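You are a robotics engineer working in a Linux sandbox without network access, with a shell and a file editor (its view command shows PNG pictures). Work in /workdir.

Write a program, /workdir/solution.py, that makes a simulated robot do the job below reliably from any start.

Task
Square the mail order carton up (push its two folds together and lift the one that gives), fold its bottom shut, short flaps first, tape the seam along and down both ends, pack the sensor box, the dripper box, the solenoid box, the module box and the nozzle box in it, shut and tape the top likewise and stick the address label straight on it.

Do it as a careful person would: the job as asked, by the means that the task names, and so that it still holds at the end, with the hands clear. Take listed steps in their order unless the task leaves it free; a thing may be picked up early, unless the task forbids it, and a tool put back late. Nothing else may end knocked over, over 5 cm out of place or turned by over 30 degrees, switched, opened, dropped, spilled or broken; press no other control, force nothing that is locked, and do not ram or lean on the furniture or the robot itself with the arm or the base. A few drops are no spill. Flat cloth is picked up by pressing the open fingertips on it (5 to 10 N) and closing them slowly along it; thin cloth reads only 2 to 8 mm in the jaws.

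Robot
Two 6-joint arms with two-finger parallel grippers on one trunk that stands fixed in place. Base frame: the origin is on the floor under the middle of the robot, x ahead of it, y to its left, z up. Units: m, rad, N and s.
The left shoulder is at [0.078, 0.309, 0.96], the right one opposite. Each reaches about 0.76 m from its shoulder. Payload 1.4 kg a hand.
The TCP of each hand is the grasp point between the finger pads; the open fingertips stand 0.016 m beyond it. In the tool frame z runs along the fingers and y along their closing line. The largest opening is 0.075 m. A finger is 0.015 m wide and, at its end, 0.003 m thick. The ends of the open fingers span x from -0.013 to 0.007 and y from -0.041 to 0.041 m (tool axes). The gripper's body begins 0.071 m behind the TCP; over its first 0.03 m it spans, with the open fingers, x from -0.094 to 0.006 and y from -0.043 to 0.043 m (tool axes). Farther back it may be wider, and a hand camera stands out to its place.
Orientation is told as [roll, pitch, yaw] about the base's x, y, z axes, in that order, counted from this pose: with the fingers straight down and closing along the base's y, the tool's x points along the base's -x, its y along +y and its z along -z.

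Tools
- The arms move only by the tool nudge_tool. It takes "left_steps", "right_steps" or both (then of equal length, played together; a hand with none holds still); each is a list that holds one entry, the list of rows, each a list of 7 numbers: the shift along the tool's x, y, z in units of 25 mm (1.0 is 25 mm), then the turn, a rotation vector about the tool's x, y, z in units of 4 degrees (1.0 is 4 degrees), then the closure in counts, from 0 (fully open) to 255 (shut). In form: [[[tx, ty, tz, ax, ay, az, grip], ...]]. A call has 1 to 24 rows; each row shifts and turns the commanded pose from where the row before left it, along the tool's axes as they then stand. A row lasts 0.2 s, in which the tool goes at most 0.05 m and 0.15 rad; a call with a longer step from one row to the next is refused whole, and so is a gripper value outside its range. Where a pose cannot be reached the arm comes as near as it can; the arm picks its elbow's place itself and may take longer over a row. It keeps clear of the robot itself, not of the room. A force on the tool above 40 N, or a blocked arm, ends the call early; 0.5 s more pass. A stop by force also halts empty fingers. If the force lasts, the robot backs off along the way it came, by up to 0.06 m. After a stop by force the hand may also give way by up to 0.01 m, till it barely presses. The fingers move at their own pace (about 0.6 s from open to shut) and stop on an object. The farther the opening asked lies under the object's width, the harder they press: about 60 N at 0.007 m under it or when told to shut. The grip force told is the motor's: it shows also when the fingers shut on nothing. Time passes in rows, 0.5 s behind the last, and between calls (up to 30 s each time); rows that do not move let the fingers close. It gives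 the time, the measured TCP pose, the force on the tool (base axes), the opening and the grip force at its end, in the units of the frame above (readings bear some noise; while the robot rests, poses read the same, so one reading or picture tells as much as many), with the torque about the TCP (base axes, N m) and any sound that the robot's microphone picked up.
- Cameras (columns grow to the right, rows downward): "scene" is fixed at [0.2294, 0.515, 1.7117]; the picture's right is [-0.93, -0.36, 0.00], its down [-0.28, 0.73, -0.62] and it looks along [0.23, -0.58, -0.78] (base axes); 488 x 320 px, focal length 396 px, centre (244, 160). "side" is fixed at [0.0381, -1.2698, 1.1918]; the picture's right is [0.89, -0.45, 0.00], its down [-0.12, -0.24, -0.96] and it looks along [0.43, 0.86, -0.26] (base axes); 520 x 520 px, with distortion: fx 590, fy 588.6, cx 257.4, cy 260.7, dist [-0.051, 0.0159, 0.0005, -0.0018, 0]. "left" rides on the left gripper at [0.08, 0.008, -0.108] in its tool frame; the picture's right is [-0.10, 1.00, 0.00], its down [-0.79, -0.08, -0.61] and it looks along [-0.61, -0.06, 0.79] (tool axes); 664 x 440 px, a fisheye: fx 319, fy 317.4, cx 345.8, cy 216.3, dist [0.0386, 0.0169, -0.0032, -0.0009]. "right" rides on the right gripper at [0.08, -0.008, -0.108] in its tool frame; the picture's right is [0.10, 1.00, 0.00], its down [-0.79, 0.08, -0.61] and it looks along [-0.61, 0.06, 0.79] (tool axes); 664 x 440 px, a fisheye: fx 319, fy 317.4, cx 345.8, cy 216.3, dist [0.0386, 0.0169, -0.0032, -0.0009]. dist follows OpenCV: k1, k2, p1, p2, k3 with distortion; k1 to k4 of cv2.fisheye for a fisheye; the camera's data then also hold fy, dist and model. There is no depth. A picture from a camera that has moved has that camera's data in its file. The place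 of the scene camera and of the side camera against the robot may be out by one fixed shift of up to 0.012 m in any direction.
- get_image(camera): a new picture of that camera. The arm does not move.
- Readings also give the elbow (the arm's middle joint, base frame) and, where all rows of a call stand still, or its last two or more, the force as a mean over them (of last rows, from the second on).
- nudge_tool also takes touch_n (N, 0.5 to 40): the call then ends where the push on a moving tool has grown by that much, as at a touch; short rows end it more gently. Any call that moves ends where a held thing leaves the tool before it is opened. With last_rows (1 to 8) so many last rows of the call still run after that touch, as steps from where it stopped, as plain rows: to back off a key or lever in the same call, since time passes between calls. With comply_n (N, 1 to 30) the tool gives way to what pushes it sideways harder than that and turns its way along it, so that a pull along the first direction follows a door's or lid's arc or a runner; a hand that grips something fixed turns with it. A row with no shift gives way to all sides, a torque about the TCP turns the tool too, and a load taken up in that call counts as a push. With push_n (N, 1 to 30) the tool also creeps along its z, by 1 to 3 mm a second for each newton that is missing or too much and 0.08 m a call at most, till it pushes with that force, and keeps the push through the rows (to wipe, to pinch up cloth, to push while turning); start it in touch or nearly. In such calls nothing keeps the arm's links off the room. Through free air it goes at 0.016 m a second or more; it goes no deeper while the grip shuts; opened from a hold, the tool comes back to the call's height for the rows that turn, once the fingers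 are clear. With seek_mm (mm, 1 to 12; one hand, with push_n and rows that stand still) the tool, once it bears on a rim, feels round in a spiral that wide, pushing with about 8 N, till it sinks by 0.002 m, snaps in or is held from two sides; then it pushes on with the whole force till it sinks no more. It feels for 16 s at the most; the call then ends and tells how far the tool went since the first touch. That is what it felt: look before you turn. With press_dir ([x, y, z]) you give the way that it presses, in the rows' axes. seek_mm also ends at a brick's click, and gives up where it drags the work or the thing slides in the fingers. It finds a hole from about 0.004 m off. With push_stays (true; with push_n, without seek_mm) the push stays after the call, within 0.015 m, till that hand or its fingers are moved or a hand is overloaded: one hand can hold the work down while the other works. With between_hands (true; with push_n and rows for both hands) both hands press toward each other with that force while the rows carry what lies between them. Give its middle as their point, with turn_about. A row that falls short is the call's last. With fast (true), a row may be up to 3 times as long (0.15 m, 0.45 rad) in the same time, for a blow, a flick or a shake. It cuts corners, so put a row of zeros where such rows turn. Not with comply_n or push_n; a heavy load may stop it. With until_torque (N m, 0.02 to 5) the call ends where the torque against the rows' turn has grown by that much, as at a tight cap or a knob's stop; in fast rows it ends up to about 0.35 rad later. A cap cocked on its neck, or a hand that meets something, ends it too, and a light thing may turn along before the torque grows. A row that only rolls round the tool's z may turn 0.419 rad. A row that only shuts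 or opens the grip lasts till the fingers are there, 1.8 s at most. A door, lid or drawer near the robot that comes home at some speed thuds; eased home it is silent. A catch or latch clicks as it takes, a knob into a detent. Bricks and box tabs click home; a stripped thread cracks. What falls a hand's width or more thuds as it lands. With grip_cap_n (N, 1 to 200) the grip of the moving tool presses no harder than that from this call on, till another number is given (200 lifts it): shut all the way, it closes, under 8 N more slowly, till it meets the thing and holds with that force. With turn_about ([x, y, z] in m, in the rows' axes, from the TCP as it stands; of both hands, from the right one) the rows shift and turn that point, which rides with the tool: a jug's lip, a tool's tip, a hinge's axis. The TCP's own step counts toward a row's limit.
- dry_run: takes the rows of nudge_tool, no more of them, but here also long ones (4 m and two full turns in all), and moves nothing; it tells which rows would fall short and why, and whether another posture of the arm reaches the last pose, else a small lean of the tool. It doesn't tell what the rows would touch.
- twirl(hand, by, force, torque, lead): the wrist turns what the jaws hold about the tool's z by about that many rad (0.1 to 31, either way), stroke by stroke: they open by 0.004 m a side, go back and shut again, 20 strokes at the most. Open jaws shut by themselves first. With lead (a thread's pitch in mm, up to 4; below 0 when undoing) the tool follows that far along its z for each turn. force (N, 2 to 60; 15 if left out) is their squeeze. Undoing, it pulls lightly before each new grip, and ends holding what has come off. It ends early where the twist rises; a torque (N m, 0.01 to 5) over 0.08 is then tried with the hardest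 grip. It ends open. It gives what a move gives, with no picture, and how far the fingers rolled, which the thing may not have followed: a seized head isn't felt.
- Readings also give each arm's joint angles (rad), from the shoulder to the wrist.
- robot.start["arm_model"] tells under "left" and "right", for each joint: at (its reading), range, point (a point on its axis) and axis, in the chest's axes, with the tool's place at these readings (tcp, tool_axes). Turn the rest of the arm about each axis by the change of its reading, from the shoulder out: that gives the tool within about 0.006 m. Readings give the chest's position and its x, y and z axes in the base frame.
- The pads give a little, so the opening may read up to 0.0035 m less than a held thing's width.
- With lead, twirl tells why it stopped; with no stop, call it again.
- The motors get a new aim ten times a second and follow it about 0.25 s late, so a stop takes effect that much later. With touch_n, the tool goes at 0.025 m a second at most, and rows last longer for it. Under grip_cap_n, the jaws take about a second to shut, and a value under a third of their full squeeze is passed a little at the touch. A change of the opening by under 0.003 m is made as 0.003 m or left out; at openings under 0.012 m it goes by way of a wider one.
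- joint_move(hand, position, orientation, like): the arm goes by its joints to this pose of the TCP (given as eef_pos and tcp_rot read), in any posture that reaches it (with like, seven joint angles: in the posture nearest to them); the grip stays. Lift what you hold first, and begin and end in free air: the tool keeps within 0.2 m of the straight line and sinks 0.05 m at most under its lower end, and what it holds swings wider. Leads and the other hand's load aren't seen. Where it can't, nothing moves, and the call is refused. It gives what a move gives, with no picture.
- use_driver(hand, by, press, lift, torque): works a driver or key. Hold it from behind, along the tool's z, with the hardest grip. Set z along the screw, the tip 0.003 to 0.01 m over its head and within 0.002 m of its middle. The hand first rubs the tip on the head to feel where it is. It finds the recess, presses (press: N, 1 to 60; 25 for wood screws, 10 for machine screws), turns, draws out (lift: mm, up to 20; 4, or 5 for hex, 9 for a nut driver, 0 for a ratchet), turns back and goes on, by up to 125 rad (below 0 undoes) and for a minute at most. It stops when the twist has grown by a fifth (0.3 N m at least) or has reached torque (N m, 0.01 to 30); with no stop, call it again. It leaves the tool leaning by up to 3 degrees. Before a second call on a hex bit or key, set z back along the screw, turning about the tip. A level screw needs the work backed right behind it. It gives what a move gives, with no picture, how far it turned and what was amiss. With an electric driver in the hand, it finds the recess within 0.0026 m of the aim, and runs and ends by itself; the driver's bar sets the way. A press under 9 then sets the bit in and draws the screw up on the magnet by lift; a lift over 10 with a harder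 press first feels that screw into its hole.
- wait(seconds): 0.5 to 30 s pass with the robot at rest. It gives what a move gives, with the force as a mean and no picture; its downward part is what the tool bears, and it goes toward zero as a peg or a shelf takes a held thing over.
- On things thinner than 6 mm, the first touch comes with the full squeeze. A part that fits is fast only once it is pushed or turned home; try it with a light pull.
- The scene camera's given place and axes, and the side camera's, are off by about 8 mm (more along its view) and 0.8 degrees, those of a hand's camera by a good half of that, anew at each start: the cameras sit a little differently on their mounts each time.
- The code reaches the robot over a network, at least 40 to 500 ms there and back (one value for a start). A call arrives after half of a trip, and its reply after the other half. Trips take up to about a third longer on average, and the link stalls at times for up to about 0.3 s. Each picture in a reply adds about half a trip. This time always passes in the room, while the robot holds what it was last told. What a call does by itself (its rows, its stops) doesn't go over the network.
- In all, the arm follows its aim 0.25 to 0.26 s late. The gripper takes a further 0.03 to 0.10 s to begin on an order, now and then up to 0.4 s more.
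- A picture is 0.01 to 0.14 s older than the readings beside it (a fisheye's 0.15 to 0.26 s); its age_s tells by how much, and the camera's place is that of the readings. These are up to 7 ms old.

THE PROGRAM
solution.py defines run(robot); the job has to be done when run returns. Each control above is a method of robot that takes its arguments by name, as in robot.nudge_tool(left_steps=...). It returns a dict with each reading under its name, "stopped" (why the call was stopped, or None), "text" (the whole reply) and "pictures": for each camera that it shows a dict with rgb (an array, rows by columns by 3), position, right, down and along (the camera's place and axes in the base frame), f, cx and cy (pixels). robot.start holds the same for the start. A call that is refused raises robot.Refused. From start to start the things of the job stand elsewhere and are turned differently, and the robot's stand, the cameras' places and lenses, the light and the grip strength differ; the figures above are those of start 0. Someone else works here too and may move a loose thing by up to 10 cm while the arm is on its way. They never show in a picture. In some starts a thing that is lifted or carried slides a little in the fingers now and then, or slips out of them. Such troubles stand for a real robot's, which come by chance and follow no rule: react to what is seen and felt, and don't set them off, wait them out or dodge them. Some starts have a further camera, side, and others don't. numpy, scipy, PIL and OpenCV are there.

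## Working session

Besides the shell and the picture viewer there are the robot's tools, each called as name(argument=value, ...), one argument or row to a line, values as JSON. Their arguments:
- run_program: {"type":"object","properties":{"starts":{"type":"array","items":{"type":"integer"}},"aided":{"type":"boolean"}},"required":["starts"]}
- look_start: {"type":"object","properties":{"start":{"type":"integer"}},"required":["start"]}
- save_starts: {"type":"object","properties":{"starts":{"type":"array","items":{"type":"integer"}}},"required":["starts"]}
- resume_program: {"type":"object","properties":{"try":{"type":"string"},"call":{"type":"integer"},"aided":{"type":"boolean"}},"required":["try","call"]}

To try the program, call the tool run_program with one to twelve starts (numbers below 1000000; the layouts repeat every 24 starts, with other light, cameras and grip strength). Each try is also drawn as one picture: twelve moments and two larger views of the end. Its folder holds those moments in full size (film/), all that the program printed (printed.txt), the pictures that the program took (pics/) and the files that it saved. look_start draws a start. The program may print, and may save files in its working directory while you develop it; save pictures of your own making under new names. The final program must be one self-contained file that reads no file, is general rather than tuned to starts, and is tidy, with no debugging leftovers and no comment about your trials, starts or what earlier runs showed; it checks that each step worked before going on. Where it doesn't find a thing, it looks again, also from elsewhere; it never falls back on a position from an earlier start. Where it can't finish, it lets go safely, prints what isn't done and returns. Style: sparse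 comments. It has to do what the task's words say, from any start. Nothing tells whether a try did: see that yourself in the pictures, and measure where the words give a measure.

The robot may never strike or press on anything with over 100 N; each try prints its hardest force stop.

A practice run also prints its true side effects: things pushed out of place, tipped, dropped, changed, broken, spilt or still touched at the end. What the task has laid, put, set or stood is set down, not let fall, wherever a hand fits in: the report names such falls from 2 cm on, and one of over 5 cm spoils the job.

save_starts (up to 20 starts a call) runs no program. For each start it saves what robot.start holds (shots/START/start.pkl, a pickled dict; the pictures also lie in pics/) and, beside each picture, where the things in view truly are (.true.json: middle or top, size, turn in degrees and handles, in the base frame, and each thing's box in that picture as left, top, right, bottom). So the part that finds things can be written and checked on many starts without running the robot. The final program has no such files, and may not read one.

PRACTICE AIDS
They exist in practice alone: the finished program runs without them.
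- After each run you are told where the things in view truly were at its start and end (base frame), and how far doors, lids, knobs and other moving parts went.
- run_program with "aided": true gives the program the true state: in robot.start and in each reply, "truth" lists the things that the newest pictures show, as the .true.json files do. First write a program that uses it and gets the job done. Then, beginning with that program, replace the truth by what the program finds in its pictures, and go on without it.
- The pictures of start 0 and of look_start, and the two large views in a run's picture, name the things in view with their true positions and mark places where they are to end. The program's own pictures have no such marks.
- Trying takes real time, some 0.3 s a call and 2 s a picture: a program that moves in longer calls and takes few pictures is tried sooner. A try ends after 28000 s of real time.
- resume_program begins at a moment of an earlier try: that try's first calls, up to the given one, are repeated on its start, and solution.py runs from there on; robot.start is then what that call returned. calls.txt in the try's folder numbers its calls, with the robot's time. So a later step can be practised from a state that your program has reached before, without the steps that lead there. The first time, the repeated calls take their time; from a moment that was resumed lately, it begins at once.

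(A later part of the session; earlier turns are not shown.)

```bash
cd /workdir && cat src/job.py
```

```text
# ---------------------------------------------------------------- the job
GUN_BALLS = np.array([[0.04 + 0.03 * math.cos(a), 0.007 + 0.03 * math.sin(a), 0, 0.03] for a in np.arange(6) * math.pi / 3]
                     + [[0.138, -0.044, z, 0.018] for z in (-0.012, 0.012)] + [[0.105, -0.03, 0, 0.026]]
                     + [[x, -0.017, 0, 0.017] for x in (-0.14, -0.11, -0.08, -0.05, -0.02)])
ROLLER, ROLLER_R = np.array([0.143, -0.051, 0]), 0.011
FLOOR = TABLE + 2 * CARD
# where the boxes go: from the carton's middle away from the left arm and to the left, and on which other box
SLOTS = {"module": (0.084, 0.031, None), "nozzle": (0.017, 0.031, None), "sensor": (0.071, -0.031, None),
         "dripper": (0.073, -0.031, "sensor"), "solenoid": (0.08, 0.031, "module")}
# where the carton stands for each part of the job: x, y and the heading of its seam
SHORT_FLAPS, TAPING, TIPPING, PACKING = (0.46, -0.14, -60 * D2R), (0.46, -0.14, -35 * D2R), (0.47, -0.1, 0), (0.425, -0.06, -45 * D2R)


def standing(place):
    """An open carton that stands upright at a place."""
    M = pose([*place[:2], TABLE + CARD / 2 + HIGH_LONG], rz(place[2] - math.pi / 2) @ ry(-math.pi / 2))
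    return Carton(M @ pose([0, 0, -WIDE / 2 - CARD / 2]), math.pi / 2, [[math.pi / 2] * 4, [0] * 4])


def arc(length, turn):
    return pose((length * np.sinc(turn / 2 / math.pi))[:, None] * rz(turn / 2)[..., 0], rz(turn))


def gun_grasp(tilt, flip):
    return pose([-0.07, -0.017, 0], frame(ry(-np.asarray(tilt, float)) @ -EZ, y=flip * EY))


TAPING_GRASP = gun_grasp(0.1, -1)


class Job(Eyes, Aided):
    def __init__(self, link):
        super().__init__(link)
        self.home = self.gun_spot = self.grasp = None
        self.taped, self.cleared, self.gun_home, self.labelled, self.unsure = 0, False, False, False, False
        self.long_flaps_shut = False

    def flat_plan(self):
        """How far to push the flat carton sideways, then ahead and round, so that both hands can work on it."""
        M = self.carton.middle
        yaw = math.atan2(M[1, 0], M[0, 0])
        side, ahead, turn = grid(np.arange(-24, 10, 2) / 100, np.arange(25) / 100, np.arange(-50, 31, 4) * D2R + 2 * D2R)
        moves = pose(np.outer(side, EY)) @ arc(ahead, turn)
        front = M @ moves @ inv(M) @ self.carton.T
        x, y = front[:, 0, 3], front[:, 1, 3]
        off = (np.maximum(0.535 + 0.5 * np.maximum(y + 0.25, 0) - x, 0) + np.maximum(x - 0.57, 0) + np.maximum(-0.28 - y, 0)
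               + np.maximum(y + 0.19, 0) + 0.15 * np.maximum(np.abs(yaw + turn + 0.15) - 0.1, 0))
        cost = 10 * off + np.abs(side) + np.abs(ahead) + 0.12 * (side != 0) + 0.12 * (ahead != 0) + 9 * (0.11 * np.abs(turn) > np.abs(ahead) + 1e-6)
        best = np.argsort(cost)[:400]
        rim = grid((-1, 0, 1), np.linspace(-1, 1, 7), (0,)).T * [HIGH_LONG + FLAP, (LONG + WIDE) / 2, 0] + [0, 0, 0.02]
        ends = M @ moves[best]
        room = box_distance(rim @ np.swapaxes(ends[:, :3, :3], 1, 2) + ends[:, None, :3, 3], self.fixed(("table", *SLOTS))).min(-1)
        k = best[np.argmin(cost[best] + 20 * np.maximum(0.025 - room, 0))]
        return side[k], ahead[k], turn[k]

    def push_flat(self, contacts, normal, moves):
        """Pushes the flat carton by fingertips at points of its rim through moves, all given in its middle's frame."""
        c, M = self.carton, self.carton.middle
        frames = M @ np.concatenate([moves[:1], moves[:1], moves, moves[-1:]])
        back, up = np.r_[0.03, 0.02, [0] * len(moves), 0.02], np.r_[0.04, [0.003] * (len(moves) + 1), 0.03]
        states = [c.but(T=F @ inv(M) @ c.T) for F in frames]
        ways, partner = {}, None
        for arm, point in contacts.items():
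            tips = [np.r_[apply(F, point - b * normal)[:2], TABLE + u] for F, b, u in zip(frames, back, up)]
            normals = unit(frames[:, :3, :3] @ normal - 2 * EZ)
            ways[arm] = self.tip_way(arm, tips, normals, states, range(12), partner, "pushing the flat carton")
            partner = arm.solve(ways[arm])[0]
        self.reach_both({arm: way[0] for arm, way in ways.items()}, 0)
        self.confirm(*ways)
        self.follow({arm: way[1] for arm, way in ways.items()}, 0.06)
        self.refine(*ways, within=0.002)
        self.follow({arm: way[2:] for arm, way in ways.items()}, 0.06)
        self.carton = states[-1]
        self.see_carton()

    def place_flat(self, side, ahead, turn):
        print('flat', self.carton.T[:2, 3], side, ahead, turn / D2R)  #dev
        if side:
            normal, stroke = np.sign(side) * EY, np.linspace(0, min(abs(side), 0.1), 3)
            self.push_flat({self.arms[int(side > 0)]: -normal * (LONG + WIDE + CARD) / 2}, normal, pose(np.outer(stroke, normal)))
        else:
            t = np.linspace(0, 1, 4)
            self.push_flat({arm: 0.14 * arm.side * EY - (HIGH_LONG + FLAP) * EX for arm in self.arms}, EX, arc(ahead * t, turn * t))

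    def square(self):
        L, R, c = self.left, self.right, self.carton
        C, yaw = c.T, math.atan2(c.T[1, 0], c.T[0, 0])
        table, *rest = self.fixed()
        rim = np.array([-HIGH_LONG - FLAP, -0.025, CARD / 2])
        tips = apply(C, rim + [[-0.035, 0, 0.05], [-0.02, 0, 0.016], [0.010, 0, 0]])
        heading, lean, roll = grid(np.arange(-60, 21, 10), np.arange(35, 66, 5), np.arange(-120, 121, 15)) * D2R
        A = aimed(yaw + heading, lean, roll)
        options = tip_pose(tips, A[:, None])
        opened = [box for a in (40, 90, 125) for box in c.but(shear=a * D2R).boxes(without=(0, 4, 8, 9, 10, 11))]
        pin = options[self.choose(L, options, rest, [table] + opened, 0, False, what="holding the lower layer",
                                  cost=np.abs(A[:, 2, 0]) + 0.3 * np.abs(heading) + np.abs(lean - 0.95))]

        def on_wall(angle, radius, off):
            a = angle * D2R
            return apply(C, [-0.03, -LONG / 2 - radius * math.cos(a) - off * math.sin(a),
                             CARD / 2 + radius * math.sin(a) - off * math.cos(a)])

        tips = [on_wall(2, 0.19, -0.05), on_wall(2, 0.188, 0.006), on_wall(2, 0.166, 0.008), on_wall(12, 0.164, 0.008),
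                on_wall(25, 0.163, 0.009), on_wall(40, 0.158, 0.009), on_wall(55, 0.148, 0.007)]
        tips += [on_wall(a, 0.13, CARD) for a in (70, 85, 100, 113, 124, 138, 115, 95, 80)]
        heading, lean, roll = grid(np.arange(30, 101, 5), np.arange(30, 66, 5), np.arange(-120, 121, 15)) * D2R
        options = tip_pose(tips, aimed(yaw + heading, lean, roll)[:, None])
        hull = aimed(heading, lean, roll) @ FINGER_HULL.T
        ramp = np.arctan2(hull[:, 2], -hull[:, 1]).max(-1)
        k = self.choose(R, options, rest, [table], 0, L.solve(pin[-1])[0], 2 * ramp, "lifting the fold")
        arc = options[k]
        print('ramp', ramp[k] / D2R, heading[k] / D2R, lean[k] / D2R, roll[k] / D2R)  #dev
        self.reach_both({L: pin[0], R: arc[0]}, 0)
        self.confirm(L, R)
        self.follow({L: pin[1], R: arc[1]}, 0.06)
        self.refine(L, R)
        self.follow({L: pin[2]}, 0.03)
        L.push = -16.0 * EZ
        self.settle(L)
        inward = unit(pin[2, :3, 3] - arc[2, :3, 3])
        for k, push, lift in ((1, 0, -3), (2, 4, -3), (3, 8, 1.5), (4, 6, 1.5), (5, 4, 1), (6, 2, 0)):
            R.push = push * inward + lift * EZ
            self.follow({R: arc[k]}, 0.04, hold=0)
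        R.push = None
        self.follow({R: arc[7:-3]}, 0.08)
        self.link.wait(seconds=8)
        self.follow({R: arc[-3:]}, 0.08, hold=0)
        L.push = None
        self.follow({L: pin[::-1], R: pose(-0.05 * C[:3, 1]) @ arc[-1]}, 0.08)
        self.carton = c.but(shear=math.pi / 2)
        self.see_carton()

    def pinch(self, arm, force):
        arm.holds = "carton"
        self.jaws({arm: 0}, grip_cap_n=force)

    def tumble(self, end, yaw, target):
        """Frames of the lying carton's middle as this end is raised and it comes to stand at a new place."""
        c = self.carton
        M = c.middle
        now = math.atan2(*((1 - 2 * end) * M[1::-1, 0]))
        start = pose(M[:3, 3], rz(now))
        corners = np.vstack([apply(inv(start) @ P, h * grid(*[(-1, 1)] * 3).T) for P, h in c.boxes()])
        frames, angles = [], np.array([0, 3, 15, 30, 45, 62, 78, 90, 90])
        for t, angle, lift in zip((0, 0.1, 0.4, 0.7, 0.9, 1, 1, 1, 1), angles, (0, 0.025, 0.02, 0.018, 0.018, 0.018, 0.018, 0.02, 0)):
            A = rz(now + wrap(yaw - now) * min(t, angle / 70)) @ ry(angle * D2R)
            frames.append(pose([*(M[:2, 3] * (1 - t) + np.array(target) * t), TABLE + lift - (corners @ A[2]).min()], A))
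        return np.array(frames)

    def stand_up(self, end, yaw, target):
        L, c = self.left, self.carton
        frames = self.tumble(end, yaw, target)
        plates = c.plates()[0]
        k = 4 + 4 * end + np.argmax(plates[:4, 2, 3])
        flap = inv(frames[0]) @ plates[k]
        heading, side, along = grid(np.arange(-65, 66, 5) * D2R, (1, -1), (-0.02, 0, 0.02))
        G = pose(np.c_[0 * along + flap[0, 3] - FLAP / 2 + 0.02, along, 0 * along + flap[2, 3]],
                 frame(rz(heading)[..., 0], y=side[:, None] * EZ))
        ways = frames @ G[:, None]
        ways = np.concatenate([ways[:, :1] @ pose([0, 0, -0.06]), ways], 1)
        fits = self.rate(L, ways[:, :2], c.boxes(), gap=0.04, partner=False) > 0.3
        way = ways[self.choose(L, ways, self.fixed(), gap=0.03, partner=False, cost=20.0 * ~fits + 10 * np.abs(along), what="standing the carton up")]
        self.clear_of(L, way)
        self.reach(L, way[0], 0.06)
        self.refine(L, within=0.004)
        self.confirm(L)
        self.follow({L: way[1]}, 0.06)
        self.pinch(L, 30)
        L.load = (0.1, apply(inv(way[1]), frames[0, :3, 3]))
        self.follow({L: way[2:9]}, 0.1)
        L.load = None
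        self.follow({L: way[9]}, 0.03)
        self.jaws({L: 0.05}, grip_cap_n=200)
        L.release()
        self.follow({L: pose(0.05 * EZ) @ L.goal @ pose([0, 0, -0.02])}, 0.06)
        c.moved(frames[-1] @ inv(frames[0]))
        self.see_carton()

    def tip_way(self, arm, tips, normals, states, touched, partner, what):
        """Poses of the shut fingertips that push along the normals at these points, as the carton goes through states."""
        heading, lean, roll = grid(np.arange(-75, 76, 15), np.arange(0, 81, 10), np.arange(-105, 106, 15)) * D2R
        A = aimed(arm.heading(tips[0]) + heading, lean, roll)
        table, *rest = self.fixed()
        return self.thread(arm, tip_pose(np.array(tips)[:, None], A), [rest + s.boxes(without=touched) for s in states],
                           [[table] + [s.boxes()[k] for k in touched] for s in states], 0, partner, 1 - normals @ A[:, :, 2].T, what)

    def flap_way(self, arm, wall, states, offs, partner, along):
        end = self.carton.upper
        k = 4 + 4 * end + wall
        normals = np.array([s.plates()[0][k, :3, 2] for s in states])
        tips = [s.on_flap(end, wall, 0.07, along, off) for s, off in zip(states, offs)]
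        return self.tip_way(arm, tips, normals, states, (k,), partner, "folding a flap"), normals

    def by_side(self, walls):
        return dict(zip(self.arms, sorted(walls, key=lambda i: -self.carton.plates()[0][i, 1, 3])))

    def crease_way(self, wall, holder=None):
        """The hand and its poses that pinch an upright flap and turn it about its crease as far as there is room."""
        c, end = self.carton, self.carton.upper
        k, out = 4 + 4 * end + wall, (2 * end - 1) * EX
        along, lean, flip = grid(np.arange(-0.09, 0.091, 0.018) * (0.65 if wall % 2 else 1), np.arange(-70, 71, 10) * D2R, (1, -1))
        grasps = pose((FLAP / 2 - 0.014) * out + np.outer(along, EY), frame(rz(lean) @ -out, y=flip[:, None] * EZ))
        angles = np.r_[c.flaps[end, wall], np.arange(15, 76, 10) * D2R]
        angles = angles[(angles == angles[0]) | (angles > angles[0] + 5 * D2R)]
        frames = np.array([c.folded(end, (wall,), a).plates()[0][k] for a in angles])
        ways = np.concatenate([frames[:1] @ pose(0.045 * out), frames]) @ grasps[:, None]
        avoid = self.fixed() + c.boxes(without=(k,))
        best = -np.inf, None
        for arm in self.arms if holder is None else [self.other(holder)]:
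            q, margin = arm.solve(ways)
            room = np.c_[self.clearance(arm, q[:, :2], self.everything(), gap=0.05, partner=holder is not None),
                         self.clearance(arm, q[:, 2:], avoid, gap=0.0, partner=holder is not None)]
            score = np.minimum.accumulate(np.minimum(np.minimum(margin / 0.15, room / 0.012), 1), 1)[:, 1:]
            worth = 2 * score - 2 * (score < 0.3) + angles / ((25 if wall % 2 else 12) * D2R) - (3 * np.abs(along) + 0.2 * np.abs(lean))[:, None]
            i, j = np.unravel_index(np.argmax(worth - 9 * (angles < 40 * D2R)), worth.shape)
            if worth[i, j] > best[0]:
                best = worth[i, j], score[i, j], arm, ways[i, :j + 2], angles[:j + 1]
        return best[1:]

    def break_crease(self, wall, holder=None):
        """Pinches a flap and bends it inward, pressing down so that the carton stays put."""
        score, arm, way, angles = self.crease_way(wall, holder)
        print('crease', wall, arm.hand, score.round(2), angles[-1] / D2R)  #dev
        if score < -0.2:
            raise Failed("no hand can bend a flap")
        if holder is None:
            self.clear_of(arm, way)
        self.reach(arm, way[0], 0.05)
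        self.refine(arm, within=0.004)
        if holder is None:
            self.confirm(arm)
        self.follow({arm: way[1]}, 0.08)
        self.pinch(arm, 200)
        arm.push = -6.0 * EZ
        self.follow({arm: way[2:]}, 0.07)
        self.link.wait(seconds=5)
        arm.push = None
        rest = 0.68 * (angles[-1] - 12 * D2R)
        k = np.searchsorted(angles, rest)
        last = between(way[k], way[k + 1], (rest - angles[k - 1]) / (angles[k] - angles[k - 1]))
        self.follow({arm: [*way[:k:-1], last]}, 0.1)
        self.jaws({arm: 0.03})
        arm.release()
        self.follow({arm: last @ inv(way[1]) @ way[0]}, 0.1)
        self.carton.flaps[self.carton.upper, wall] = rest
        if holder is None:
            self.see_carton()

    def press_flaps(self, walls, lasts, force, aside=0.0):
        """Presses two facing flaps in together, the left one first in lasts; gives the hands' ways back."""
        c, end, walls = self.carton, self.carton.upper, self.by_side(walls)
        first = c.flaps[end, list(walls.values())].min()
        steps = np.linspace(first, max(lasts), max(2, round((max(lasts) - first) / (18 * D2R)) + 1))
        angles = np.minimum(np.r_[first, steps][:, None], lasts)
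        states = [c.folded(end, walls.values(), a) for a in angles]
        ways, normals, partner = {}, {}, None
        for arm, wall in walls.items():
            along = -aside * (arm is self.right) * np.sign(c.plates()[0][wall, 0, 1])
            ways[arm], normals[arm] = self.flap_way(arm, wall, states, np.r_[0.025, 0 * steps], partner, along)
< truncated lines 262-672 >
...004)
        self.aid_note('carry', arm)  #dev
        self.follow({arm: pose(-0.002 * EZ) @ spot @ grasp}, 0.05)
        self.jaws({arm: 0.075})
        arm.release()
        self.things[name] = spot, self.things[name][1]
        self.follow({arm: pose(0.05 * EZ) @ arm.goal}, 0.1)
        self.seek(name, self.shoot(arm, "scene"))

    def packing_grasp(self, name, carton):
        """The best grasp that takes a box from where it lies to its slot, and its score."""
        G, cost = self.slot_grasps(name, carton)
        score = self.rate_grasps(self.left, name, self.things[name][0] @ np.stack([G, pose(np.zeros(3), rz(math.pi)) @ G]), carton)
        turned, k = np.unravel_index(np.argmax(2 * score - cost), score.shape)
        return self.things[name][0] @ pose(np.zeros(3), rz(turned * math.pi)), G[k], score[turned, k]

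    def in_the_way(self, name):
        P, half = self.things[name]
        near = box_distance(apply(P, grid((-1, 0, 1), (-1, 0, 1), (0,)).T * half), self.work_zone()).min() < 0.005
        return near or self.packing_grasp(name, standing(PACKING))[2] < 0.1

    def work_zone(self):
        half = np.array([LONG / 2 + 0.015, WIDE / 2 + 0.015, 0.1])
        zone = [(pose([x, y, TABLE], rz(yaw)), half) for x, y, yaw in (SHORT_FLAPS, TAPING, TIPPING, PACKING)]
        return zone + [(self.carton.T, np.array([HIGH_LONG + FLAP, LONG / 2 + 0.025, 0.1]))] * bool(self.carton.shear < 0.5)

    def clear_work_zone(self):
        """Moves the boxes that are in the way, or that couldn't be taken later, to spots beside the work."""
        for _ in range(3):
            for name in sorted(SLOTS, key=lambda name: -self.things[name][0][1, 3]):
                if self.in_the_way(name):
                    self.restage(name)
        self.cleared = True

    def slot_way(self, name, grasp):
        """Tool poses from above the open carton down to a box's slot, with the hand's camera inside the near flap."""
        L, slot = self.left, self.slot(name, self.carton)
        T, F = slot @ grasp, slot @ pose([-SLOTS[name][0], -SLOTS[name][1], 0])
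        F[2, 3] = 0
        along, row, high = apply(inv(F), T[:3, 3])
        heights = np.linspace(0.985, max(high + 0.025, 0.81), 9)
        rows = row * np.clip((0.95 - heights) / 0.09, 0, 1)
        s, lean = grid(np.arange(-0.03, 0.081, 0.005), np.arange(15, 61, 5) * D2R)
        options = F @ np.array([pose(np.c_[s, 0 * s + y, 0 * s + z], aimed(0, lean)) for y, z in zip(rows, heights)])
        options[-1] = pose([0, 0, heights[-1] - high] + 0.25 * (0.055 - along) * F[:3, 0]) @ T
        ends = [(F @ pose([end * (LONG / 2 + 0.1), 0, TABLE]), np.array([0.1, 0.1, up])) for end, up in ((-1, 0.25), (1, 0.19))]
        held, L.held = L.held, self.box_balls(name, grasp)
        try:
            way = self.thread(L, options, [ends] * 9, [()] * 9, 2 * self.things[name][1][1], what="reaching into the carton")
        finally:
            L.held = held
        return np.concatenate([way, [T]])

    def pack_box(self, name):
        L = self.left
        P, grasp, score = self.packing_grasp(name, self.carton)
        print('pack', name, score.round(2))  #dev
        if score < -0.1:
            return self.restage(name)
        way = self.slot_way(name, grasp)
        self.take_box(L, name, P, grasp)
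        self.clear_of(L, way)
        self.reach(L, way[0])
        self.confirm(L)
        self.follow({L: way[1:-1]}, 0.08)
        self.refine(L, within=0.002)
        self.aid_note('carry', L)  #dev
        self.follow({L: pose(-0.002 * EZ) @ way[-1]}, 0.04)
        errs(self)  #dev
        if (L.T - way[-1])[2, 3] > 0.008:
            self.follow({L: way[-2::-1]}, 0.1)
            raise Failed("the %s box doesn't go down into its place" % name)
        self.jaws({L: L.gap + 0.009})
        L.release()
        self.packed[name] = True
        self.follow({L: way[-2::-1]}, 0.1)
        self.aid_note('packed', L)  #dev

    def label_spot(self):
        """Where the label's middle goes: on the right half of the top, its long side along the seam."""
        return self.foot_frame() @ pose([0, -0.04, 2 * HIGH_LONG + 1.5 * CARD])

    def label_way(self, spot, grasp):
        """Tool poses that touch the label's far edge down, lay it flat from there and draw away."""
        steps = ((0.076, 0.1, 25), (0.076, 0.07, 25), (0.077, 0.056, 25), (0.089, 0.038, 25), (0.096, 0.02, 25), (0.098, 0.009, 27),
                 (0.098, 0.014, 27), (0.135, 0.022, 27), (0.14, 0.08, 27))
        return np.stack([spot @ tip_pose([LABEL[0] - back, 0, up], ry(pitch * D2R) @ grasp) for back, up, pitch in steps], -3)

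    def take_label(self):
        L = self.left
        self.seek("feeder")
        P = self.things["feeder"][0]
        heading, pitch, flip = grid(np.arange(-30, 31, 10) * D2R, np.arange(5, 31, 5) * D2R, (1, -1))
        grasp = frame(rz(heading)[..., 0], y=flip[:, None] * EZ)
        T = P @ tip_pose([0.016 - LABEL[0], 0, 0], ry(pitch) @ grasp)
        pick = np.stack([pose(-0.04 * P[:3, 0]) @ T, T, pose(0.04 * EZ) @ T, pose(0.1 * EZ) @ T], 1)
        feeder = P @ FEEDER[0], FEEDER[1]
        score = np.minimum(self.rate(L, pick, self.everything(("feeder",)), [feeder], 0.03, False),
                           self.rate(L, self.label_way(self.label_spot(), grasp), self.fixed(), self.carton.boxes(), 0.0, False))
        k = np.argmax(score - np.abs(heading) - pitch)
        print('label', score[k], heading[k] / D2R, pitch[k] / D2R, flip[k])  #dev
        self.clear_of(L, pick[k])
        self.reach(L, pick[k, 0], 0.03)
        self.refine(L, within=0.002)
        self.aid_note('label near', L)  #dev
        self.follow({L: pick[k, 1]}, 0.05)
        self.refine(L, within=0.002)
        self.jaws({L: 0}, grip_cap_n=20)
        self.follow({L: pick[k, 2:]}, 0.05)
        self.grasp, L.holds = grasp[k], "label"
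        self.aid_note('label held', L)  #dev
        sheet = np.c_[grid((0.025, 0.055, 0.085), (-0.022, 0.022)).T, np.zeros(6)] @ ry(0.23).T
        L.held = np.c_[sheet @ grasp[k] + TIP * EZ, np.full(6, 0.02)]

    def stick_label(self):
        L, R, spot = self.left, self.right, self.label_spot()
        way = self.label_way(spot, self.grasp)
        press = [(0.03, 0, 0.07), (0.03, 0, 0.015), (0.03, 0, 0), (0, 0, 0)]
        rub = [(x, y, 0) for y, s in ((0, 1), (0.028, -1), (-0.028, 1)) for x in (-0.058 * s, 0, 0.058 * s)]
        apart_from = [L.solve(way[5])[0]] * len(press) + [False] * len(rub)
        tips = apply(spot, press + rub)
        poses = self.tip_way(R, tips, np.tile(-EZ, (len(tips), 1)), [self.carton] * len(tips), range(12), apart_from, "pressing the label")
        self.reach(L, way[0])
        self.confirm(L)
        self.follow({L: way[1]}, 0.06)
        self.refine(L)
        L.held = None
        self.follow({L: way[2:6]}, 0.03)
        self.reach(R, poses[0], 0)
        self.follow({R: poses[1]}, 0.06)
        self.refine(R, within=0.003)
        R.push = -5 * EZ
        self.follow({R: poses[2:4]}, 0.04)
        self.follow({L: way[6]}, 0.04, grips={L: 0.014})
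        L.release()
        self.labelled = True
        self.follow({L: way[7:]}, 0.04)
        self.brace(R.solve(poses[3:])[0])
        self.follow({R: poses[4:]}, 0.05)
        self.lift_off(R)
        self.lift_off(L)
        self.see_carton()

    def slide_carton(self, target):
        """Pinches an upright flap and slides the carton to a place (x, y, yaw)."""
        c, end = self.carton, self.carton.upper
        S, goal = self.foot_frame(), pose([*target[:2], TABLE], rz(target[2]))
        moves = np.array([between(S, goal, t) for t in np.linspace(0, 1, 4)]) @ inv(S)
        walls = [i for i in range(4) if abs(c.flaps[end, i]) < 20 * D2R]
        wall, along, lean, flip = grid(walls, (-0.04, 0, 0.04), np.arange(-60, 61, 10) * D2R, (1, -1))
        out = (2 * end - 1) * EX
        grasps = c.plates()[0][4 + 4 * end + wall.astype(int)] @ pose(
            (FLAP / 2 - 0.02) * out + np.outer(along, EY), frame(rz(lean) @ -out, y=flip[:, None] * EZ))
        ways = moves @ grasps[:, None]
        ways = np.concatenate([pose(0.05 * EZ) @ ways[:, :1], ways, pose(0.05 * EZ) @ ways[:, -1:]], 1)
        best = None
        for arm in self.arms:
            fits = self.rate(arm, ways[:, :2], c.boxes(), gap=0.05, partner=False) > 0.4
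            score = self.rate(arm, ways, self.fixed(), gap=0.05, partner=False) - 20.0 * ~fits - 5 * np.abs(along) - 0.2 * np.abs(lean)
            if best is None or score.max() > best[0]:
                best = score.max(), arm, ways[score.argmax()]
        score, arm, way = best
        print('slide', arm.hand, score)  #dev
        if score < -0.5:
            raise Failed("no hand can take the carton to its place")
        self.clear_of(arm, way)
        self.reach(arm, way[0], 0.05)
        self.refine(arm, within=0.004)
        self.confirm(arm)
        self.follow({arm: way[1]}, 0.08)
        self.pinch(arm, 60)
        self.follow({arm: way[2:-1]}, 0.08)
        self.refine(arm, within=0.004)
        self.jaws({arm: 0.05})
        arm.release()
        self.follow({arm: way[-1]}, 0.1)
        c.moved(moves[-1])
        self.see_carton()

    def clear_of(self, arm, way):
        """Parks the other hand if it is in this one's way."""
        if self.clearance(arm, arm.solve(way)[0], ()).min() < 0.05:
            self.park(self.other(arm))


    def back_off(self, arm):
        """Draws a hand a little away from what it touches."""
        arm.push, arm.point, arm.goal = None, TIP * EZ, arm.T
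        if arm.holds == "carton":
            self.jaws({arm: 0.03}, grip_cap_n=200)
            arm.release()
        elif arm.holds in (*BOXES, "gun") and arm.gap < 0.008:
            arm.release()
        elif not arm.holds and arm.grip > 250 and arm.gap > 0.008:
            self.jaws({arm: 0.075})
        if self.clearance(arm, arm.q, self.everything()) < 0.012:
            ways = unit(grid((-1, 0, 1), (-1, 0, 1), (0.01, 1, 3)).T - 0.5 * arm.T[:3, 2])
            options = pose(ways[:, None] * np.array([0.015, 0.03, 0.05])[:, None]) @ arm.T
            q, margin = arm.solve(options)
            room = np.minimum(self.clearance(arm, q, self.everything()), 0.03)
            self.follow({arm: options[np.argmax(room.sum(1) + 0.3 * np.minimum(margin.min(1), 0))]}, 0.06)
        if not arm.synced:
            self.sync(arm)

    def recover(self):
        """Takes the hands off the work and finds everything anew."""
        for arm in self.arms:
            self.back_off(arm)
        if not self.unknown:
            for arm in self.arms:
                if arm.holds:
                    self.park(arm)
            self.see_carton()
            for name in ("gun", *BOXES):
                if name not in (*self.packed, self.left.holds, self.right.holds):
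                    self.seek(name, self.shoot(*self.arms, "scene"))
        self.unsure = False

    def stands_at(self, place, slack=1):
        return np.all(np.array(apart(self.foot_frame(), pose([*place[:2], TABLE], rz(place[2])))) < slack * np.array([0.015, 0.08]))

    def opening_step(self):
        c = self.carton
        if not self.cleared:
            return "make room", self.clear_work_zone
        if c.shear < 20 * D2R and any(plan := self.flat_plan()):
            return "push the flat carton into reach", self.place_flat, *plan
        if not c.stands and c.shear < 70 * D2R:
            return "square the carton up", self.square
        return "stand the carton up", self.stand_up, 0, 28 * D2R, (0.455, -0.12)

    def closing_step(self, end):
        flaps, name = self.carton.flaps[end] / D2R, ("bottom", "top")[end]
        place = TAPING if end or flaps[1::2].min() > 78 or flaps[::2].max() > 15 else SHORT_FLAPS
        if self.long_flaps_shut and flaps[::2].min() > 38:
            return "tape the " + name, self.tape
        if not self.stands_at(place, 1 + 2 * (flaps.max() > 15 and (end or place is SHORT_FLAPS))) and flaps[::2].max() < 15:
            return "slide the carton to close the " + name, self.slide_carton, place
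        if flaps[::2].max() < 15 and flaps[1::2].min() < 78:
            for wall in (1, 3):
                if flaps[wall] < 15:
                    return "bend a short %s flap" % name, self.break_crease, wall
            return "fold the short %s flaps" % name, (self.shut_short_flaps, self.latch_short_flaps)[end]
        for wall in (0, 2):
            if flaps[wall] < 15:
                return "bend a long %s flap" % name, self.break_crease, wall
        return "fold the long %s flaps" % name, self.shut_long_flaps

    def next_step(self):
        """What is to be done now, going by the state of things: words, a method and its arguments."""
        c = self.carton
        if self.unsure:
            return "look things over", self.recover
        if not self.calibrated:
            return "find the flat carton", self.calibrate
        if self.unknown:
            return "find the things on the table", self.survey
        for arm in self.arms:
            if arm.holds == "gun":
                return "lay the tape gun down", self.put_gun, self.gun_spot
            if arm.holds in BOXES:
                return "set the %s box down" % arm.holds, self.set_down, arm
        if self.gun_spot is None:
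            return "turn the tape gun round", self.stage_gun
        if self.taped == 0:
            return self.closing_step(0) if c.stands else self.opening_step()
        if self.taped == 1:
            if not c.stands:
                return "stand the carton on its bottom", self.stand_up, 1, PACKING[2] - math.pi / 2, PACKING[:2]
            if not c.upper:
                return ("tip the carton over", self.lay_down) if self.stands_at(TIPPING, 2) else ("slide the carton round", self.herd, TIPPING)
            for name in SLOTS:
                if name not in self.packed:
                    if not self.stands_at(PACKING, 1 + bool(self.packed)):
                        return "slide the carton to pack it", self.slide_carton, PACKING
                    return "pack the %s box" % name, self.pack_box, name
            return self.closing_step(1)
        if not self.gun_home:
            return "put the tape gun back", self.return_gun
        if not self.labelled:
            return ("stick the label on", self.stick_label) if self.left.holds else ("take the label", self.take_label)
        return None

    def work(self):
        tries = collections.Counter()
        while step := self.next_step():
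            words, method, *arguments = step
            tries[words] += 1
            if tries[words] > (30 if self.unsure else 6):
                print("Gave up trying to", words)
                break
            self.aid_step(words)  #dev
            try:
                method(*arguments)
            except Failed as error:
                print("Couldn't %s: %s" % (words, error))
                self.unsure = True
        for arm in self.arms:
            self.back_off(arm)
            self.park(arm)
```

```bash
cd /workdir && sed -n 260,470p src/job.py
```

```text
            along = -aside * (arm is self.right) * np.sign(c.plates()[0][wall, 0, 1])
            ways[arm], normals[arm] = self.flap_way(arm, wall, states, np.r_[0.025, 0 * steps], partner, along)
            partner = arm.solve(ways[arm])[0]
        self.reach_both({arm: way[0] for arm, way in ways.items()}, 0)
        self.refine(*self.arms, within=0.003)
        self.confirm(*self.arms)
        for k in range(1, len(angles)):
            for arm in self.arms:
                arm.push = normals[arm][k] * force * min(k / 3, 1)
            self.follow({arm: ways[arm][k] for arm in self.arms}, 0.07, hold=0)
        self.link.wait(seconds=6)
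        self.carton = states[-1]
        self.aid_note('held')  #dev
        return {arm: ways[arm][angles[:, i] > 0.45 * lasts[i]][::-1] for i, arm in enumerate(self.arms)}

    def let_go(self, ways):
        for arm in ways:
            arm.push = None
        self.follow({arm: [*way, pose(0.03 * EZ) @ way[-1]] for arm, way in ways.items()}, 0.1)

    def shut_short_flaps(self):
        """Bends the bottom's short flaps in so far that they stay level."""
        self.let_go(self.press_flaps((1, 3), np.full(2, 132 * D2R), 5))
        self.carton.flaps[0, [1, 3]] = 85 * D2R
        self.see_carton()

    def latch_short_flaps(self):
        """Bends the top's near short flap in till it stays level, and holds the one over the boxes down till a long flap catches it."""
        L, R = self.arms
        ways = self.press_flaps((1, 3), np.array([135, 86]) * D2R, 5, 0.02)
        self.let_go({L: ways[L]})
        self.carton.flaps[1, self.by_side((1, 3))[L]] = 85 * D2R
        self.see_carton(L)
        self.break_crease(self.by_side((0, 2))[L], R)
        self.let_go({R: ways[R]})
        self.see_carton()

    def shut_long_flaps(self):
        self.let_go(self.press_flaps((0, 2), np.full(2, 88 * D2R), 6.5))
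        self.carton.flaps[self.carton.upper] = np.array([53, 88, 53, 88]) * D2R
        self.long_flaps_shut = True
        self.see_carton()

    def reach_both(self, goals, gap=None):
        """Brings both hands to their poses, first the one whose place isn't taken by the other."""
        order = sorted(goals, key=lambda arm: -self.clearance(arm, arm.solve(goals[arm])[0], ()))
        self.clear_of(order[0], goals[order[0]][None])
        for arm in order:
            self.reach(arm, goals[arm], gap)

    def foot_frame(self):
        """Frame on the table under the standing carton's middle, x along the seam and away from the robot."""
        S = self.seam_frame()
        return pose([*S[:2, 3], TABLE], S[:3, :3] @ rz(math.pi))

    def wall_way(self, arm, frames, high, offs, what):
        """Tool poses that keep both open fingertips on the long wall at the arm's side, as the carton goes through frames."""
        inward, about, lean = grid((1, -1), np.arange(-40, 41, 10) * D2R, np.arange(15, 76, 5) * D2R)
        normal = -arm.side * EY
        A = frame(normal * np.cos(lean)[:, None] - ry(about)[..., 2] * np.sin(lean)[:, None], x=inward[:, None] * normal)
        tips = high * EZ - np.outer(WIDE / 2 + CARD + np.array(offs), normal)
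        local = tip_pose(tips, A[:, None])
        shape = self.carton.but(T=inv(self.foot_frame()) @ self.carton.T)
        hull = np.vstack([PALM, FINGER[2:]])
        room = (box_distance(hull[:, :3] @ np.swapaxes(A, 1, 2) + local[:, np.argmin(offs), None, :3, 3], shape.boxes()) - hull[:, 3]).min(-1)
        cost = 20.0 * (room < 0.006) + 0.5 * np.abs(about) + 0.3 * lean
        options = frames @ local
        k = self.choose(arm, options, self.fixed(), (), 0.075, False, cost, what)
        print('wall', arm.hand, inward[k], about[k] / D2R, lean[k] / D2R, room[k])  #dev
        return options[k]

    def herd(self, target):
        """Slides the standing carton to a place (x, y, yaw) between the fingertips of both hands."""
        start, goal = self.foot_frame(), pose([*target[:2], TABLE], rz(target[2]))
        frames = np.array([between(start, goal, t) for t in (0, 0, 0, 0.33, 0.67, 1, 1)])
        ways = {arm: self.wall_way(arm, frames, 0.11, (0.04, 0.01, 0, 0, 0, 0, 0.03), "sliding the carton") for arm in self.arms}
        self.reach_both({arm: way[0] for arm, way in ways.items()}, 0.075)
        self.confirm(*self.arms)
        self.follow({arm: way[1] for arm, way in ways.items()}, 0.08)
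        self.refine(*self.arms, within=0.003)
        for k in range(2, 6):
            for arm in self.arms:
                arm.push = -2.5 * arm.side * frames[k, :3, 1]
            self.follow({arm: way[k] for arm, way in ways.items()}, 0.05, hold=0)
        for arm in self.arms:
            arm.push = None
        self.follow({arm: way[6] for arm, way in ways.items()}, 0.06)
        self.carton.moved(goal @ inv(start))
        self.see_carton()

    def lay_down(self):
        """Tips the standing carton over onto the right hand, which stops its foot and then lets it down."""
        L, R, c, F = self.left, self.right, self.carton, self.foot_frame()
        foot = F @ pose([0, -WIDE / 2 - CARD, 0])
        tilts = foot @ pose(np.zeros(3), rx(np.array([0, 0, 0, 11, 24, 36, 48]) * D2R))
        tips = [apply(T, [0, WIDE + 2 * CARD + off, high]) for T, off, high in
                zip(tilts, (0.04, 0.01, 0, 0, 0, 0, 0), (0.14, 0.14, 0.14, 0.145, 0.15, 0.152, 0.154))]
        states = [c.but(T=T @ inv(foot) @ c.T) for T in tilts]
        push = self.tip_way(L, tips, -tilts[:, :3, 1], states, range(12), None, "tipping the carton")
        tips = apply(foot, [[0, -y, z] for y, z in ((0.04, 0.04), (0.005, 0.016), (0.05, 0.016), (0.12, 0.014), (0.2, 0.01), (0.23, 0.02))])
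        heading, lean, roll = grid(np.arange(-50, 11, 5), np.arange(40, 71, 5), np.arange(-120, 121, 15)) * D2R
        A = aimed(heading + math.pi / 2, lean, roll)
        hull = A @ FINGER_HULL.T
        ramp = np.arctan2(hull[:, 2], -hull[:, 1]).max(-1)
        table, *rest = self.fixed()
        stop = self.thread(R, tip_pose(tips[:, None], F[:3, :3] @ A), [rest] * 6, [[table]] * 6, 0, None, 3 * ramp, "letting the carton down")
        hull = F[:3, :3].T @ stop[:, :3, :3] @ FINGER_HULL.T; print('ramp', np.arctan2(hull[:, 2], -hull[:, 1]).max(-1) / D2R)  #dev
        self.reach_both({L: push[0], R: stop[0]}, 0)
        self.confirm(L, R)
        self.follow({L: push[1], R: stop[1]}, 0.06)
        self.refine(L, R, within=0.003)
        self.follow({L: push[2:5]}, 0.05)
        self.follow({R: stop[2]}, 0.06)
        self.follow({L: push[5:]}, 0.04)
        self.follow({R: stop[3]}, 0.06)
        self.follow({R: stop[4:]}, 0.05)
        c.moved(foot @ pose(np.zeros(3), rx(math.pi / 2)) @ inv(foot))
        self.see_carton()

    def gun_ways(self, gun, grasp):
        T = gun @ grasp
        return np.stack([pose(0.02 * EZ) @ T @ pose([0, 0, -0.05]), T, pose(0.04 * EZ) @ T], -3)

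    def take_gun(self, grasp):
        R = self.right
        self.reach(R, self.gun_ways(self.things["gun"][0], grasp)[0], 0.07)
        self.refine(R, within=0.003)
        self.glance(R, "gun")
        way = self.gun_ways(self.things["gun"][0], grasp)
        self.follow({R: way[:2]}, 0.06)
        self.refine(R, within=0.003)
        self.jaws({R: 0}, grip_cap_n=200)
        print('gun gap', R.gap)  #dev
        if R.gap < 0.01:
            raise Failed("the fingers have missed the tape gun")
        self.grasp, R.holds = grasp, "gun"
        R.load = (0.45, apply(inv(grasp), [0, 0.01, 0.01]))
        R.held = np.c_[apply(inv(grasp), GUN_BALLS[:, :3]), GUN_BALLS[:, 3]]
        self.follow({R: way[2]}, 0.06)

    def put_gun(self, gun):
        R = self.right
        way = self.gun_ways(gun, self.grasp)
        self.reach(R, way[2])
        self.refine(R, within=0.003)
        self.follow({R: way[1]}, 0.04)
        R.release()
        self.things["gun"] = gun, self.things["gun"][1]
        self.settle(R)
        self.jaws({R: 0.07})
        self.follow({R: way[0]}, 0.08)
        self.seek("gun", self.shoot(R, "scene"))

    def stage_gun(self):
        """Lays the gun where the right hand can take it the way round that taping needs."""
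        R, gun = self.right, self.things["gun"][0]
        x, y, yaw, tilt = grid(np.arange(0.34, 0.6, 0.02), np.arange(-0.8, -0.56, 0.02), np.arange(0, 101, 10) * D2R,
                               np.arange(0, 46, 15) * D2R)
        spots = pose(np.c_[x, y, 0 * x + GUN_HIGH], rz(yaw))
        grasp = gun_grasp(tilt, 1)
        ways = np.concatenate([self.gun_ways(gun, grasp), self.gun_ways(spots, grasp), self.gun_ways(spots, TAPING_GRASP)], 1)
        balls = GUN_BALLS[:, :3] @ np.swapaxes(spots[:, :3, :3], 1, 2) + spots[:, None, :3, 3]
        room = (box_distance(balls, self.everything(("gun", "table"))) - GUN_BALLS[:, 3]).min(-1)
        over = np.any(balls[..., :2].min(1) < [self.edge + 0.03, self.rims[0] + 0.01], 1)
        cost = 20.0 * (room < 0.05) + 10 * np.maximum(0.08 - room, 0) + 20.0 * over + 8 * np.maximum(balls[..., 1].max(-1) + 0.65, 0)
        k = self.choose(R, ways, self.everything(("gun", "table")), partner=False, cost=cost, what="turning the tape gun")
        print('stage', x[k], y[k], yaw[k] / D2R, tilt[k] / D2R, cost[k], R.solve(ways[k])[1])  #dev
        self.take_gun(grasp[k])
        self.home = self.home or (self.things["gun"][0], grasp[k])
        self.gun_spot = spots[k]
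        self.put_gun(self.gun_spot)

    def return_gun(self):
        self.take_gun(self.home[1])
        self.put_gun(self.home[0])
        self.gun_home = bool(np.all(np.array(apart(self.things["gun"][0], self.home[0])) < [0.025, 0.25]))
        self.park(self.right)

    def seam_frame(self):
        """Frame on the middle of the shut flaps: x along the seam toward the left, z up."""
        M = self.carton.middle
        yaw = wrap(math.atan2(M[1, 1], M[0, 1]) - 2.1, math.pi) + 2.1
        return pose([*M[:2, 3], M[2, 3] + HIGH_LONG + CARD / 2], rz(yaw))

    def rolling(self, S, along, up, tilt):
        """The tool's pose with the gun's roller at this place in the seam's frame."""
        c, s = math.cos(tilt * D2R), math.sin(tilt * D2R)
        A = np.array([[s, -c, 0], [0, 0, 1], [-c, -s, 0]])
        return S @ pose(np.array([along, 0, up]) - A @ ROLLER, A) @ self.grasp

    def press_top(self, options, gap, partner, cost, check=False):
        """Sets the left hand down on the shut flaps, at the best of these poses that leaves the right arm room."""
        L, c = self.left, self.carton
        ways = pose(np.outer([0.075, 0.03, 0], EZ)) @ options[:, None]
        shut = c.folded(c.upper, (0, 2), math.pi / 2)
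        score = self.rate(L, ways, self.fixed(), shut.boxes(), gap, False, cost=cost)
        best = np.argsort(cost - score)[:300]
        q = L.solve(options[best])[0]
        room = np.min([self.clearance(L, q, (), (), gap, p) for p in partner], 0)
        k = np.argmax(np.minimum(score[best], room / 0.025) - cost[best])
        print('hold', score[best[k]].round(2), room[k].round(3), q[k])  #dev
        if min(score[best[k]], room[k] / 0.015) < -0.2:
            raise Failed("the left hand can't hold the flaps")
        way = ways[best[k]]
        self.reach(L, way[0], gap)
        self.refine(L, within=0.003)
        if check:
            self.confirm(L)
        L.push = -8 * EZ
        self.follow({L: way[1]}, 0.06, hold=0)
        L.push = -20 * EZ
```

```bash
cd /workdir && sed -n 470,675p src/job.py
```

```text
        L.push = -20 * EZ
        self.follow({L: way[2]}, 0.04, hold=2)
        self.carton = shut

    def brace(self, partner):
        """Holds the shut carton down by the left half of its top, clear of these postures of the right arm."""
        S = self.seam_frame()
        heading, lean, spin, along, side = grid(np.arange(-75, 31, 15) * D2R, np.arange(25, 71, 15) * D2R, np.arange(-90, 91, 45) * D2R,
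                                                (-0.06, -0.03, 0, 0.03, 0.06), (-0.06, -0.045))
        options = tip_pose(apply(S, np.c_[along, side, 0 * side]), aimed(self.left.heading(S[:3, 3]) + heading, lean, spin))
        self.press_top(options, 0, partner, 0.3 * lean + 5 * np.abs(along + 0.02))

    def lift_off(self, arm, height=0.06):
        arm.push = None
        self.follow({arm: pose(height * EZ) @ arm.goal}, 0.08)

    def roller(self, S):
        return apply(inv(S) @ self.right.T @ inv(self.grasp), ROLLER)

    def roll(self, S, along, up, tilt, push=(0, 0), speed=0.04):
        """Rolls the gun to a place in the seam's frame, pressing by push; tells where the roller has got to."""
        R = self.right
        R.push = S[:3, :3] @ [push[0], 0, push[1]]
        self.follow({R: pose(self.drift * S[:3, 1]) @ self.rolling(S, along, up, tilt)}, speed)
        at = self.roller(S)
        self.drift = np.clip(self.drift - 0.5 * at[1], -0.012, 0.012)
        print('      roll', np.round([along * 1e3, up * 1e3, tilt]), push, '->', (at * 1e3).round(), felt(R) @ S[:3, :3] // 0.5 / 2)  #dev
        return at[0], at[2]

    def start_tape(self, S):
        L, R, r, end = self.left, self.right, ROLLER_R, LONG / 2 + CARD
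        partner = R.solve(np.array([self.rolling(S, a, r, -10) for a in (-end, -0.08, -0.035)]))[0]
        along, lean, twist, flip = grid((0.02, 0.035, 0.05), np.arange(-30, 61, 10) * D2R, np.arange(-20, 21, 10) * D2R, (1, -1))
        A = rz(twist) @ frame(ry(lean) @ -EZ, y=flip[:, None] * EY)
        self.press_top(S @ tip_pose(np.outer(along, EX), A), 0.075, partner, np.abs(twist) + 0.5 * np.abs(lean - 0.3) + 5 * along, True)
        R.point, self.drift = apply(inv(self.grasp), ROLLER), 0.0
        self.reach(R, self.rolling(S, -end - r - 0.03, -0.04, -10))
        self.refine(R, within=0.003)
        self.roll(S, -end - r, -0.04, -10)
        self.roll(S, -end - r, -0.04, -10, (7, 0))
        wall = self.roll(S, -end - r, -0.012, -10, (7, 1))[0]
        for up in np.arange(-0.002, 0.03, 0.005):
            if self.roll(S, wall, up, -10, (5, 1))[0] > wall + r:
                break
        else:
            raise Failed("the tape gun doesn't get over the edge")
        for along in np.linspace(wall + r + 0.022, -0.04, 3):
            at = self.roll(S, along, r, -10, (1, -8))
            if at[1] < 0:
                raise Failed("the tape gun has slipped off the top")

    def end_tape(self, S):
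        L, R, r, end = self.left, self.right, ROLLER_R, LONG / 2 + CARD
        self.lift_off(L)
        self.park(L)
        for along, tilt in ((0, -20), (0.045, -33), (0.085, -45)):
            top = self.roll(S, along, r, tilt, (1, -8))[1]
        partner = R.solve(np.array([self.rolling(S, *p) for p in ((0.09, r, -45), (end + r, -0.05, -48), (end + r, -0.04, -15))]))[0]
        self.brace(partner)
        for along in np.arange(end - 0.01, end + 0.04, 0.007):
            if self.roll(S, along, r, -48, (1, -6))[1] < top - r:
                break
        else:
            raise Failed("the tape gun doesn't get over the far edge")
        self.roll(S, end + r, top - r - 0.016, -48, (0, -1))
        self.snapped = False
        for down in np.arange(0.018, 0.06, 0.008):
            if self.roll(S, end + r, top - r - down, -48, (-7, -1))[1] < -0.04 or self.snapped:
                break
        for tilt in (-48, -40, -32, -24, -16, -8):
            if not self.snapped and tilt > -48:
                self.roll(S, end + max(r, 0.025 * math.sin((tilt + 64) * D2R)), -0.046, tilt, (-5, 0))
            if self.snapped:
                break
        for along, up in ((0.03, -0.045), (0.04, 0), (0.02, 0.05)):
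            self.roll(S, end + r + along, up, tilt)
        R.push, R.point = None, TIP * EZ
        self.lift_off(L)

    def tape(self):
        self.park(self.left)
        self.take_gun(TAPING_GRASP)
        self.see_carton()
        S = self.seam_frame()
        self.start_tape(S)
        self.aid_note('mid tape')  #dev
        self.end_tape(S)
        self.park(self.left)
        self.put_gun(self.gun_spot)
        self.carton.flaps[self.carton.upper] = math.pi / 2
        self.see_carton()
        self.aid_tape()  #dev
        if self.carton.flaps[self.carton.upper, ::2].min() > 80 * D2R:
            self.taped, self.long_flaps_shut = self.taped + 1, False

    def box_grasps(self, name):
        """Tool poses in a box's frame that take it from above, and what each costs."""
        half = self.things[name][1]
        turns = np.arange(4) if half[0] < 0.033 else np.array([0, 2])
        tilt, turn, along = grid(np.arange(-55, 56, 5) * D2R, turns, (-0.022, -0.011, 0, 0.011, 0.022))
        spot = np.c_[along, 0 * along, 0 * along + max(0.023 - half[2], half[2] - 0.014)]
        G = pose(np.zeros(3), rz(turn * math.pi / 2)) @ pose(spot, aimed(0, tilt))
        keep = np.abs(along) < half[turn.astype(int) % 2] - 0.007
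        return G[keep], (0.2 * np.abs(tilt) + 15 * np.abs(along) + 0.5 * (turn % 2))[keep]

    def box_balls(self, name, grasp):
        half = self.things[name][1]
        size = 0.7 * half[2]
        centres = grid((-1, 0, 1), (-1, 1), (-1, 1)).T * (half - 0.8 * size)
        return np.c_[apply(inv(grasp), centres), np.full(len(centres), size)]

    def rate_grasps(self, arm, name, T, carton=None):
        """Scores tool poses at which the open hand comes down on a box."""
        table, *rest = self.fixed((name,))
        ways = pose([[0, 0, 0], [0, 0, 0.04]]) @ T.reshape(-1, 1, 4, 4)
        score = self.rate(arm, ways, rest + (carton or self.carton).boxes(), [table], 0.075, False, keep=2500)
        return score.reshape(T.shape[:-2])

    def take_box(self, arm, name, P, grasp):
        T = P @ grasp
        self.clear_of(arm, T[None])
        self.reach(arm, pose(0.045 * EZ) @ T, 0.075)
        self.refine(arm, within=0.003)
        off = self.glance(arm, name)
        T = off @ T
        self.follow({arm: [pose(0.04 * EZ) @ T, T]}, 0.06)
        self.jaws({arm: 0}, grip_cap_n=14)
        print('took', name, arm.gap, arm.force)  #dev
        if arm.gap < 0.02:
            raise Failed("the fingers have missed the %s box" % name)
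        if arm.gap > 2 * self.things[name][1][int(abs(grasp[1, 1]) > 0.5)] + 0.002:
            grasp = inv(self.things[name][0]) @ T
        arm.holds, arm.held, self.grasp = name, self.box_balls(name, grasp), grasp
        self.follow({arm: pose(0.045 * EZ) @ T}, 0.08)

    def slot_grasps(self, name, carton):
        """The grasps with which the left hand can set a box into its slot, and what each costs."""
        G, cost = self.box_grasps(name)
        slot = self.slot(name, carton)
        gap = 2 * self.things[name][1][1] + 0.006
        ends = [box for k, box in enumerate(carton.boxes()) if k % 2]
        score = self.rate(self.left, (slot @ G)[:, None], ends, (), gap, False) - 9 * (np.abs(G[:, 1, 1]) < 0.5)
        keep = score > min(0.5, score.max() - 0.15)
        return G[keep], cost[keep] - score[keep]

    def slot(self, name, carton):
        M = carton.middle
        yaw = wrap(math.atan2(M[1, 1], M[0, 1]) + 0.7, math.pi) - 0.7
        along, row, under = SLOTS[name]
        high = FLOOR + self.things[name][1][2] + (2 * self.things[under][1][2] if under else 0)
        return pose([*M[:2, 3], high], rz(yaw)) @ pose([along, row, 0])

    def free_spots(self, name):
        """Places on the table for a box, and what each is worth: most where it is out of the way and ready to be packed."""
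        L, half = self.left, self.things[name][1]
        x, y, twist = grid(np.arange(self.edge + 0.045, 0.68, 0.025), np.arange(-0.1, self.rims[1] - 0.04, 0.025), (-0.5, 0, 0.5))
        spots = pose(np.c_[x, y, 0 * x + TABLE + half[2]], rz(np.arctan2(y - L.base[1], x - L.base[0]) + twist))
        rim = grid((-1, 0, 1), (-1, 0, 1), (0,)).T * half @ np.swapaxes(spots[:, :3, :3], 1, 2) + spots[:, None, :3, 3]
        room = box_distance(rim, self.everything((name, "table"))).min(-1)
        aside = box_distance(rim, self.work_zone()).min(-1) > 0.02
        keep = (room > 0.022) & (norm(spots[:, :3, 3] - self.things[name][0][:3, 3]) > 0.02)
        if not keep.any():
            raise Failed("there is no free spot for the %s box" % name)
        spots, packing = spots[keep], standing(PACKING)
        G, cost = self.slot_grasps(name, packing)
        ready = self.rate_grasps(L, name, spots[:, None] @ G[np.argsort(cost)[:4]], packing).max(1)
        worth = np.maximum(ready, -1) + (2 * aside + 8 * np.minimum(room, 0.045) + 0.5 * y)[keep]
        worth -= 8 * np.maximum(norm(spots[:, :2, 3] - L.base[:2]) - 0.55, 0)
        return np.vstack([spots, spots @ pose(np.zeros(3), rz(math.pi))]), np.tile(worth, 2)

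    def restage(self, name):
        """Moves a box to a better spot; a hand that can't stand square to it takes it askew."""
        P, half = self.things[name]
        spots, worth = self.free_spots(name)
        G, cost = self.box_grasps(name)
        twist, side = grid((0, -0.35, 0.35), (0, -0.2, 0.2, -0.38, 0.38))
        askew = P @ pose(np.outer(0.02 * np.abs(side), EZ), rz(twist) @ rx(side))
        cost = cost + np.outer(2.5 * np.abs(twist) + 4 * np.abs(side), 1 + 9 * (np.abs(G[:, 1, 1]) < 0.5))
        plans = []
        for arm in self.arms:
            picks = self.rate_grasps(arm, name, askew[:, None] @ G)
            totals = 2 * picks - cost
            some = np.argsort(-totals.max(0))[:20]
            skew = totals.argmax(0)[some]
            best = np.argsort(30 * np.maximum(norm(spots[:, :2, 3] - arm.base[:2]) - 0.62, 0) - worth)[:120]
            score = np.minimum(self.rate_grasps(arm, name, spots[best, None] @ G[some]), picks[skew, some])
            total = score + totals[skew, some] + worth[best, None] - 9 * (score < 0)
            i, j = np.unravel_index(total.argmax(), total.shape)
            plans.append((total[i, j], score[i, j], arm, askew[skew[j]], G[some[j]]))
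        _, score, arm, taken, grasp = max(plans, key=lambda plan: plan[0])
        print('restage', name, arm.hand, score.round(2), (logr((inv(P) @ taken)[:3, :3]) / D2R).round()[::2])  #dev
        if score > -0.3:
            self.take_box(arm, name, taken, grasp)
            self.set_down(arm)

    def set_down(self, arm):
        name, grasp = arm.holds, self.grasp
        spots, worth = self.free_spots(name)
        score = self.rate_grasps(arm, name, spots @ grasp)
        spot = spots[np.argmax(score + worth - 9 * (score < 0))]
        print('   to', spot[:2, 3])  #dev
        self.reach(arm, pose(0.04 * EZ) @ spot @ grasp)
        self.refine(arm, within=0.004)
        self.aid_note('carry', arm)  #dev
        self.follow({arm: pose(-0.002 * EZ) @ spot @ grasp}, 0.05)
        self.jaws({arm: 0.075})
```

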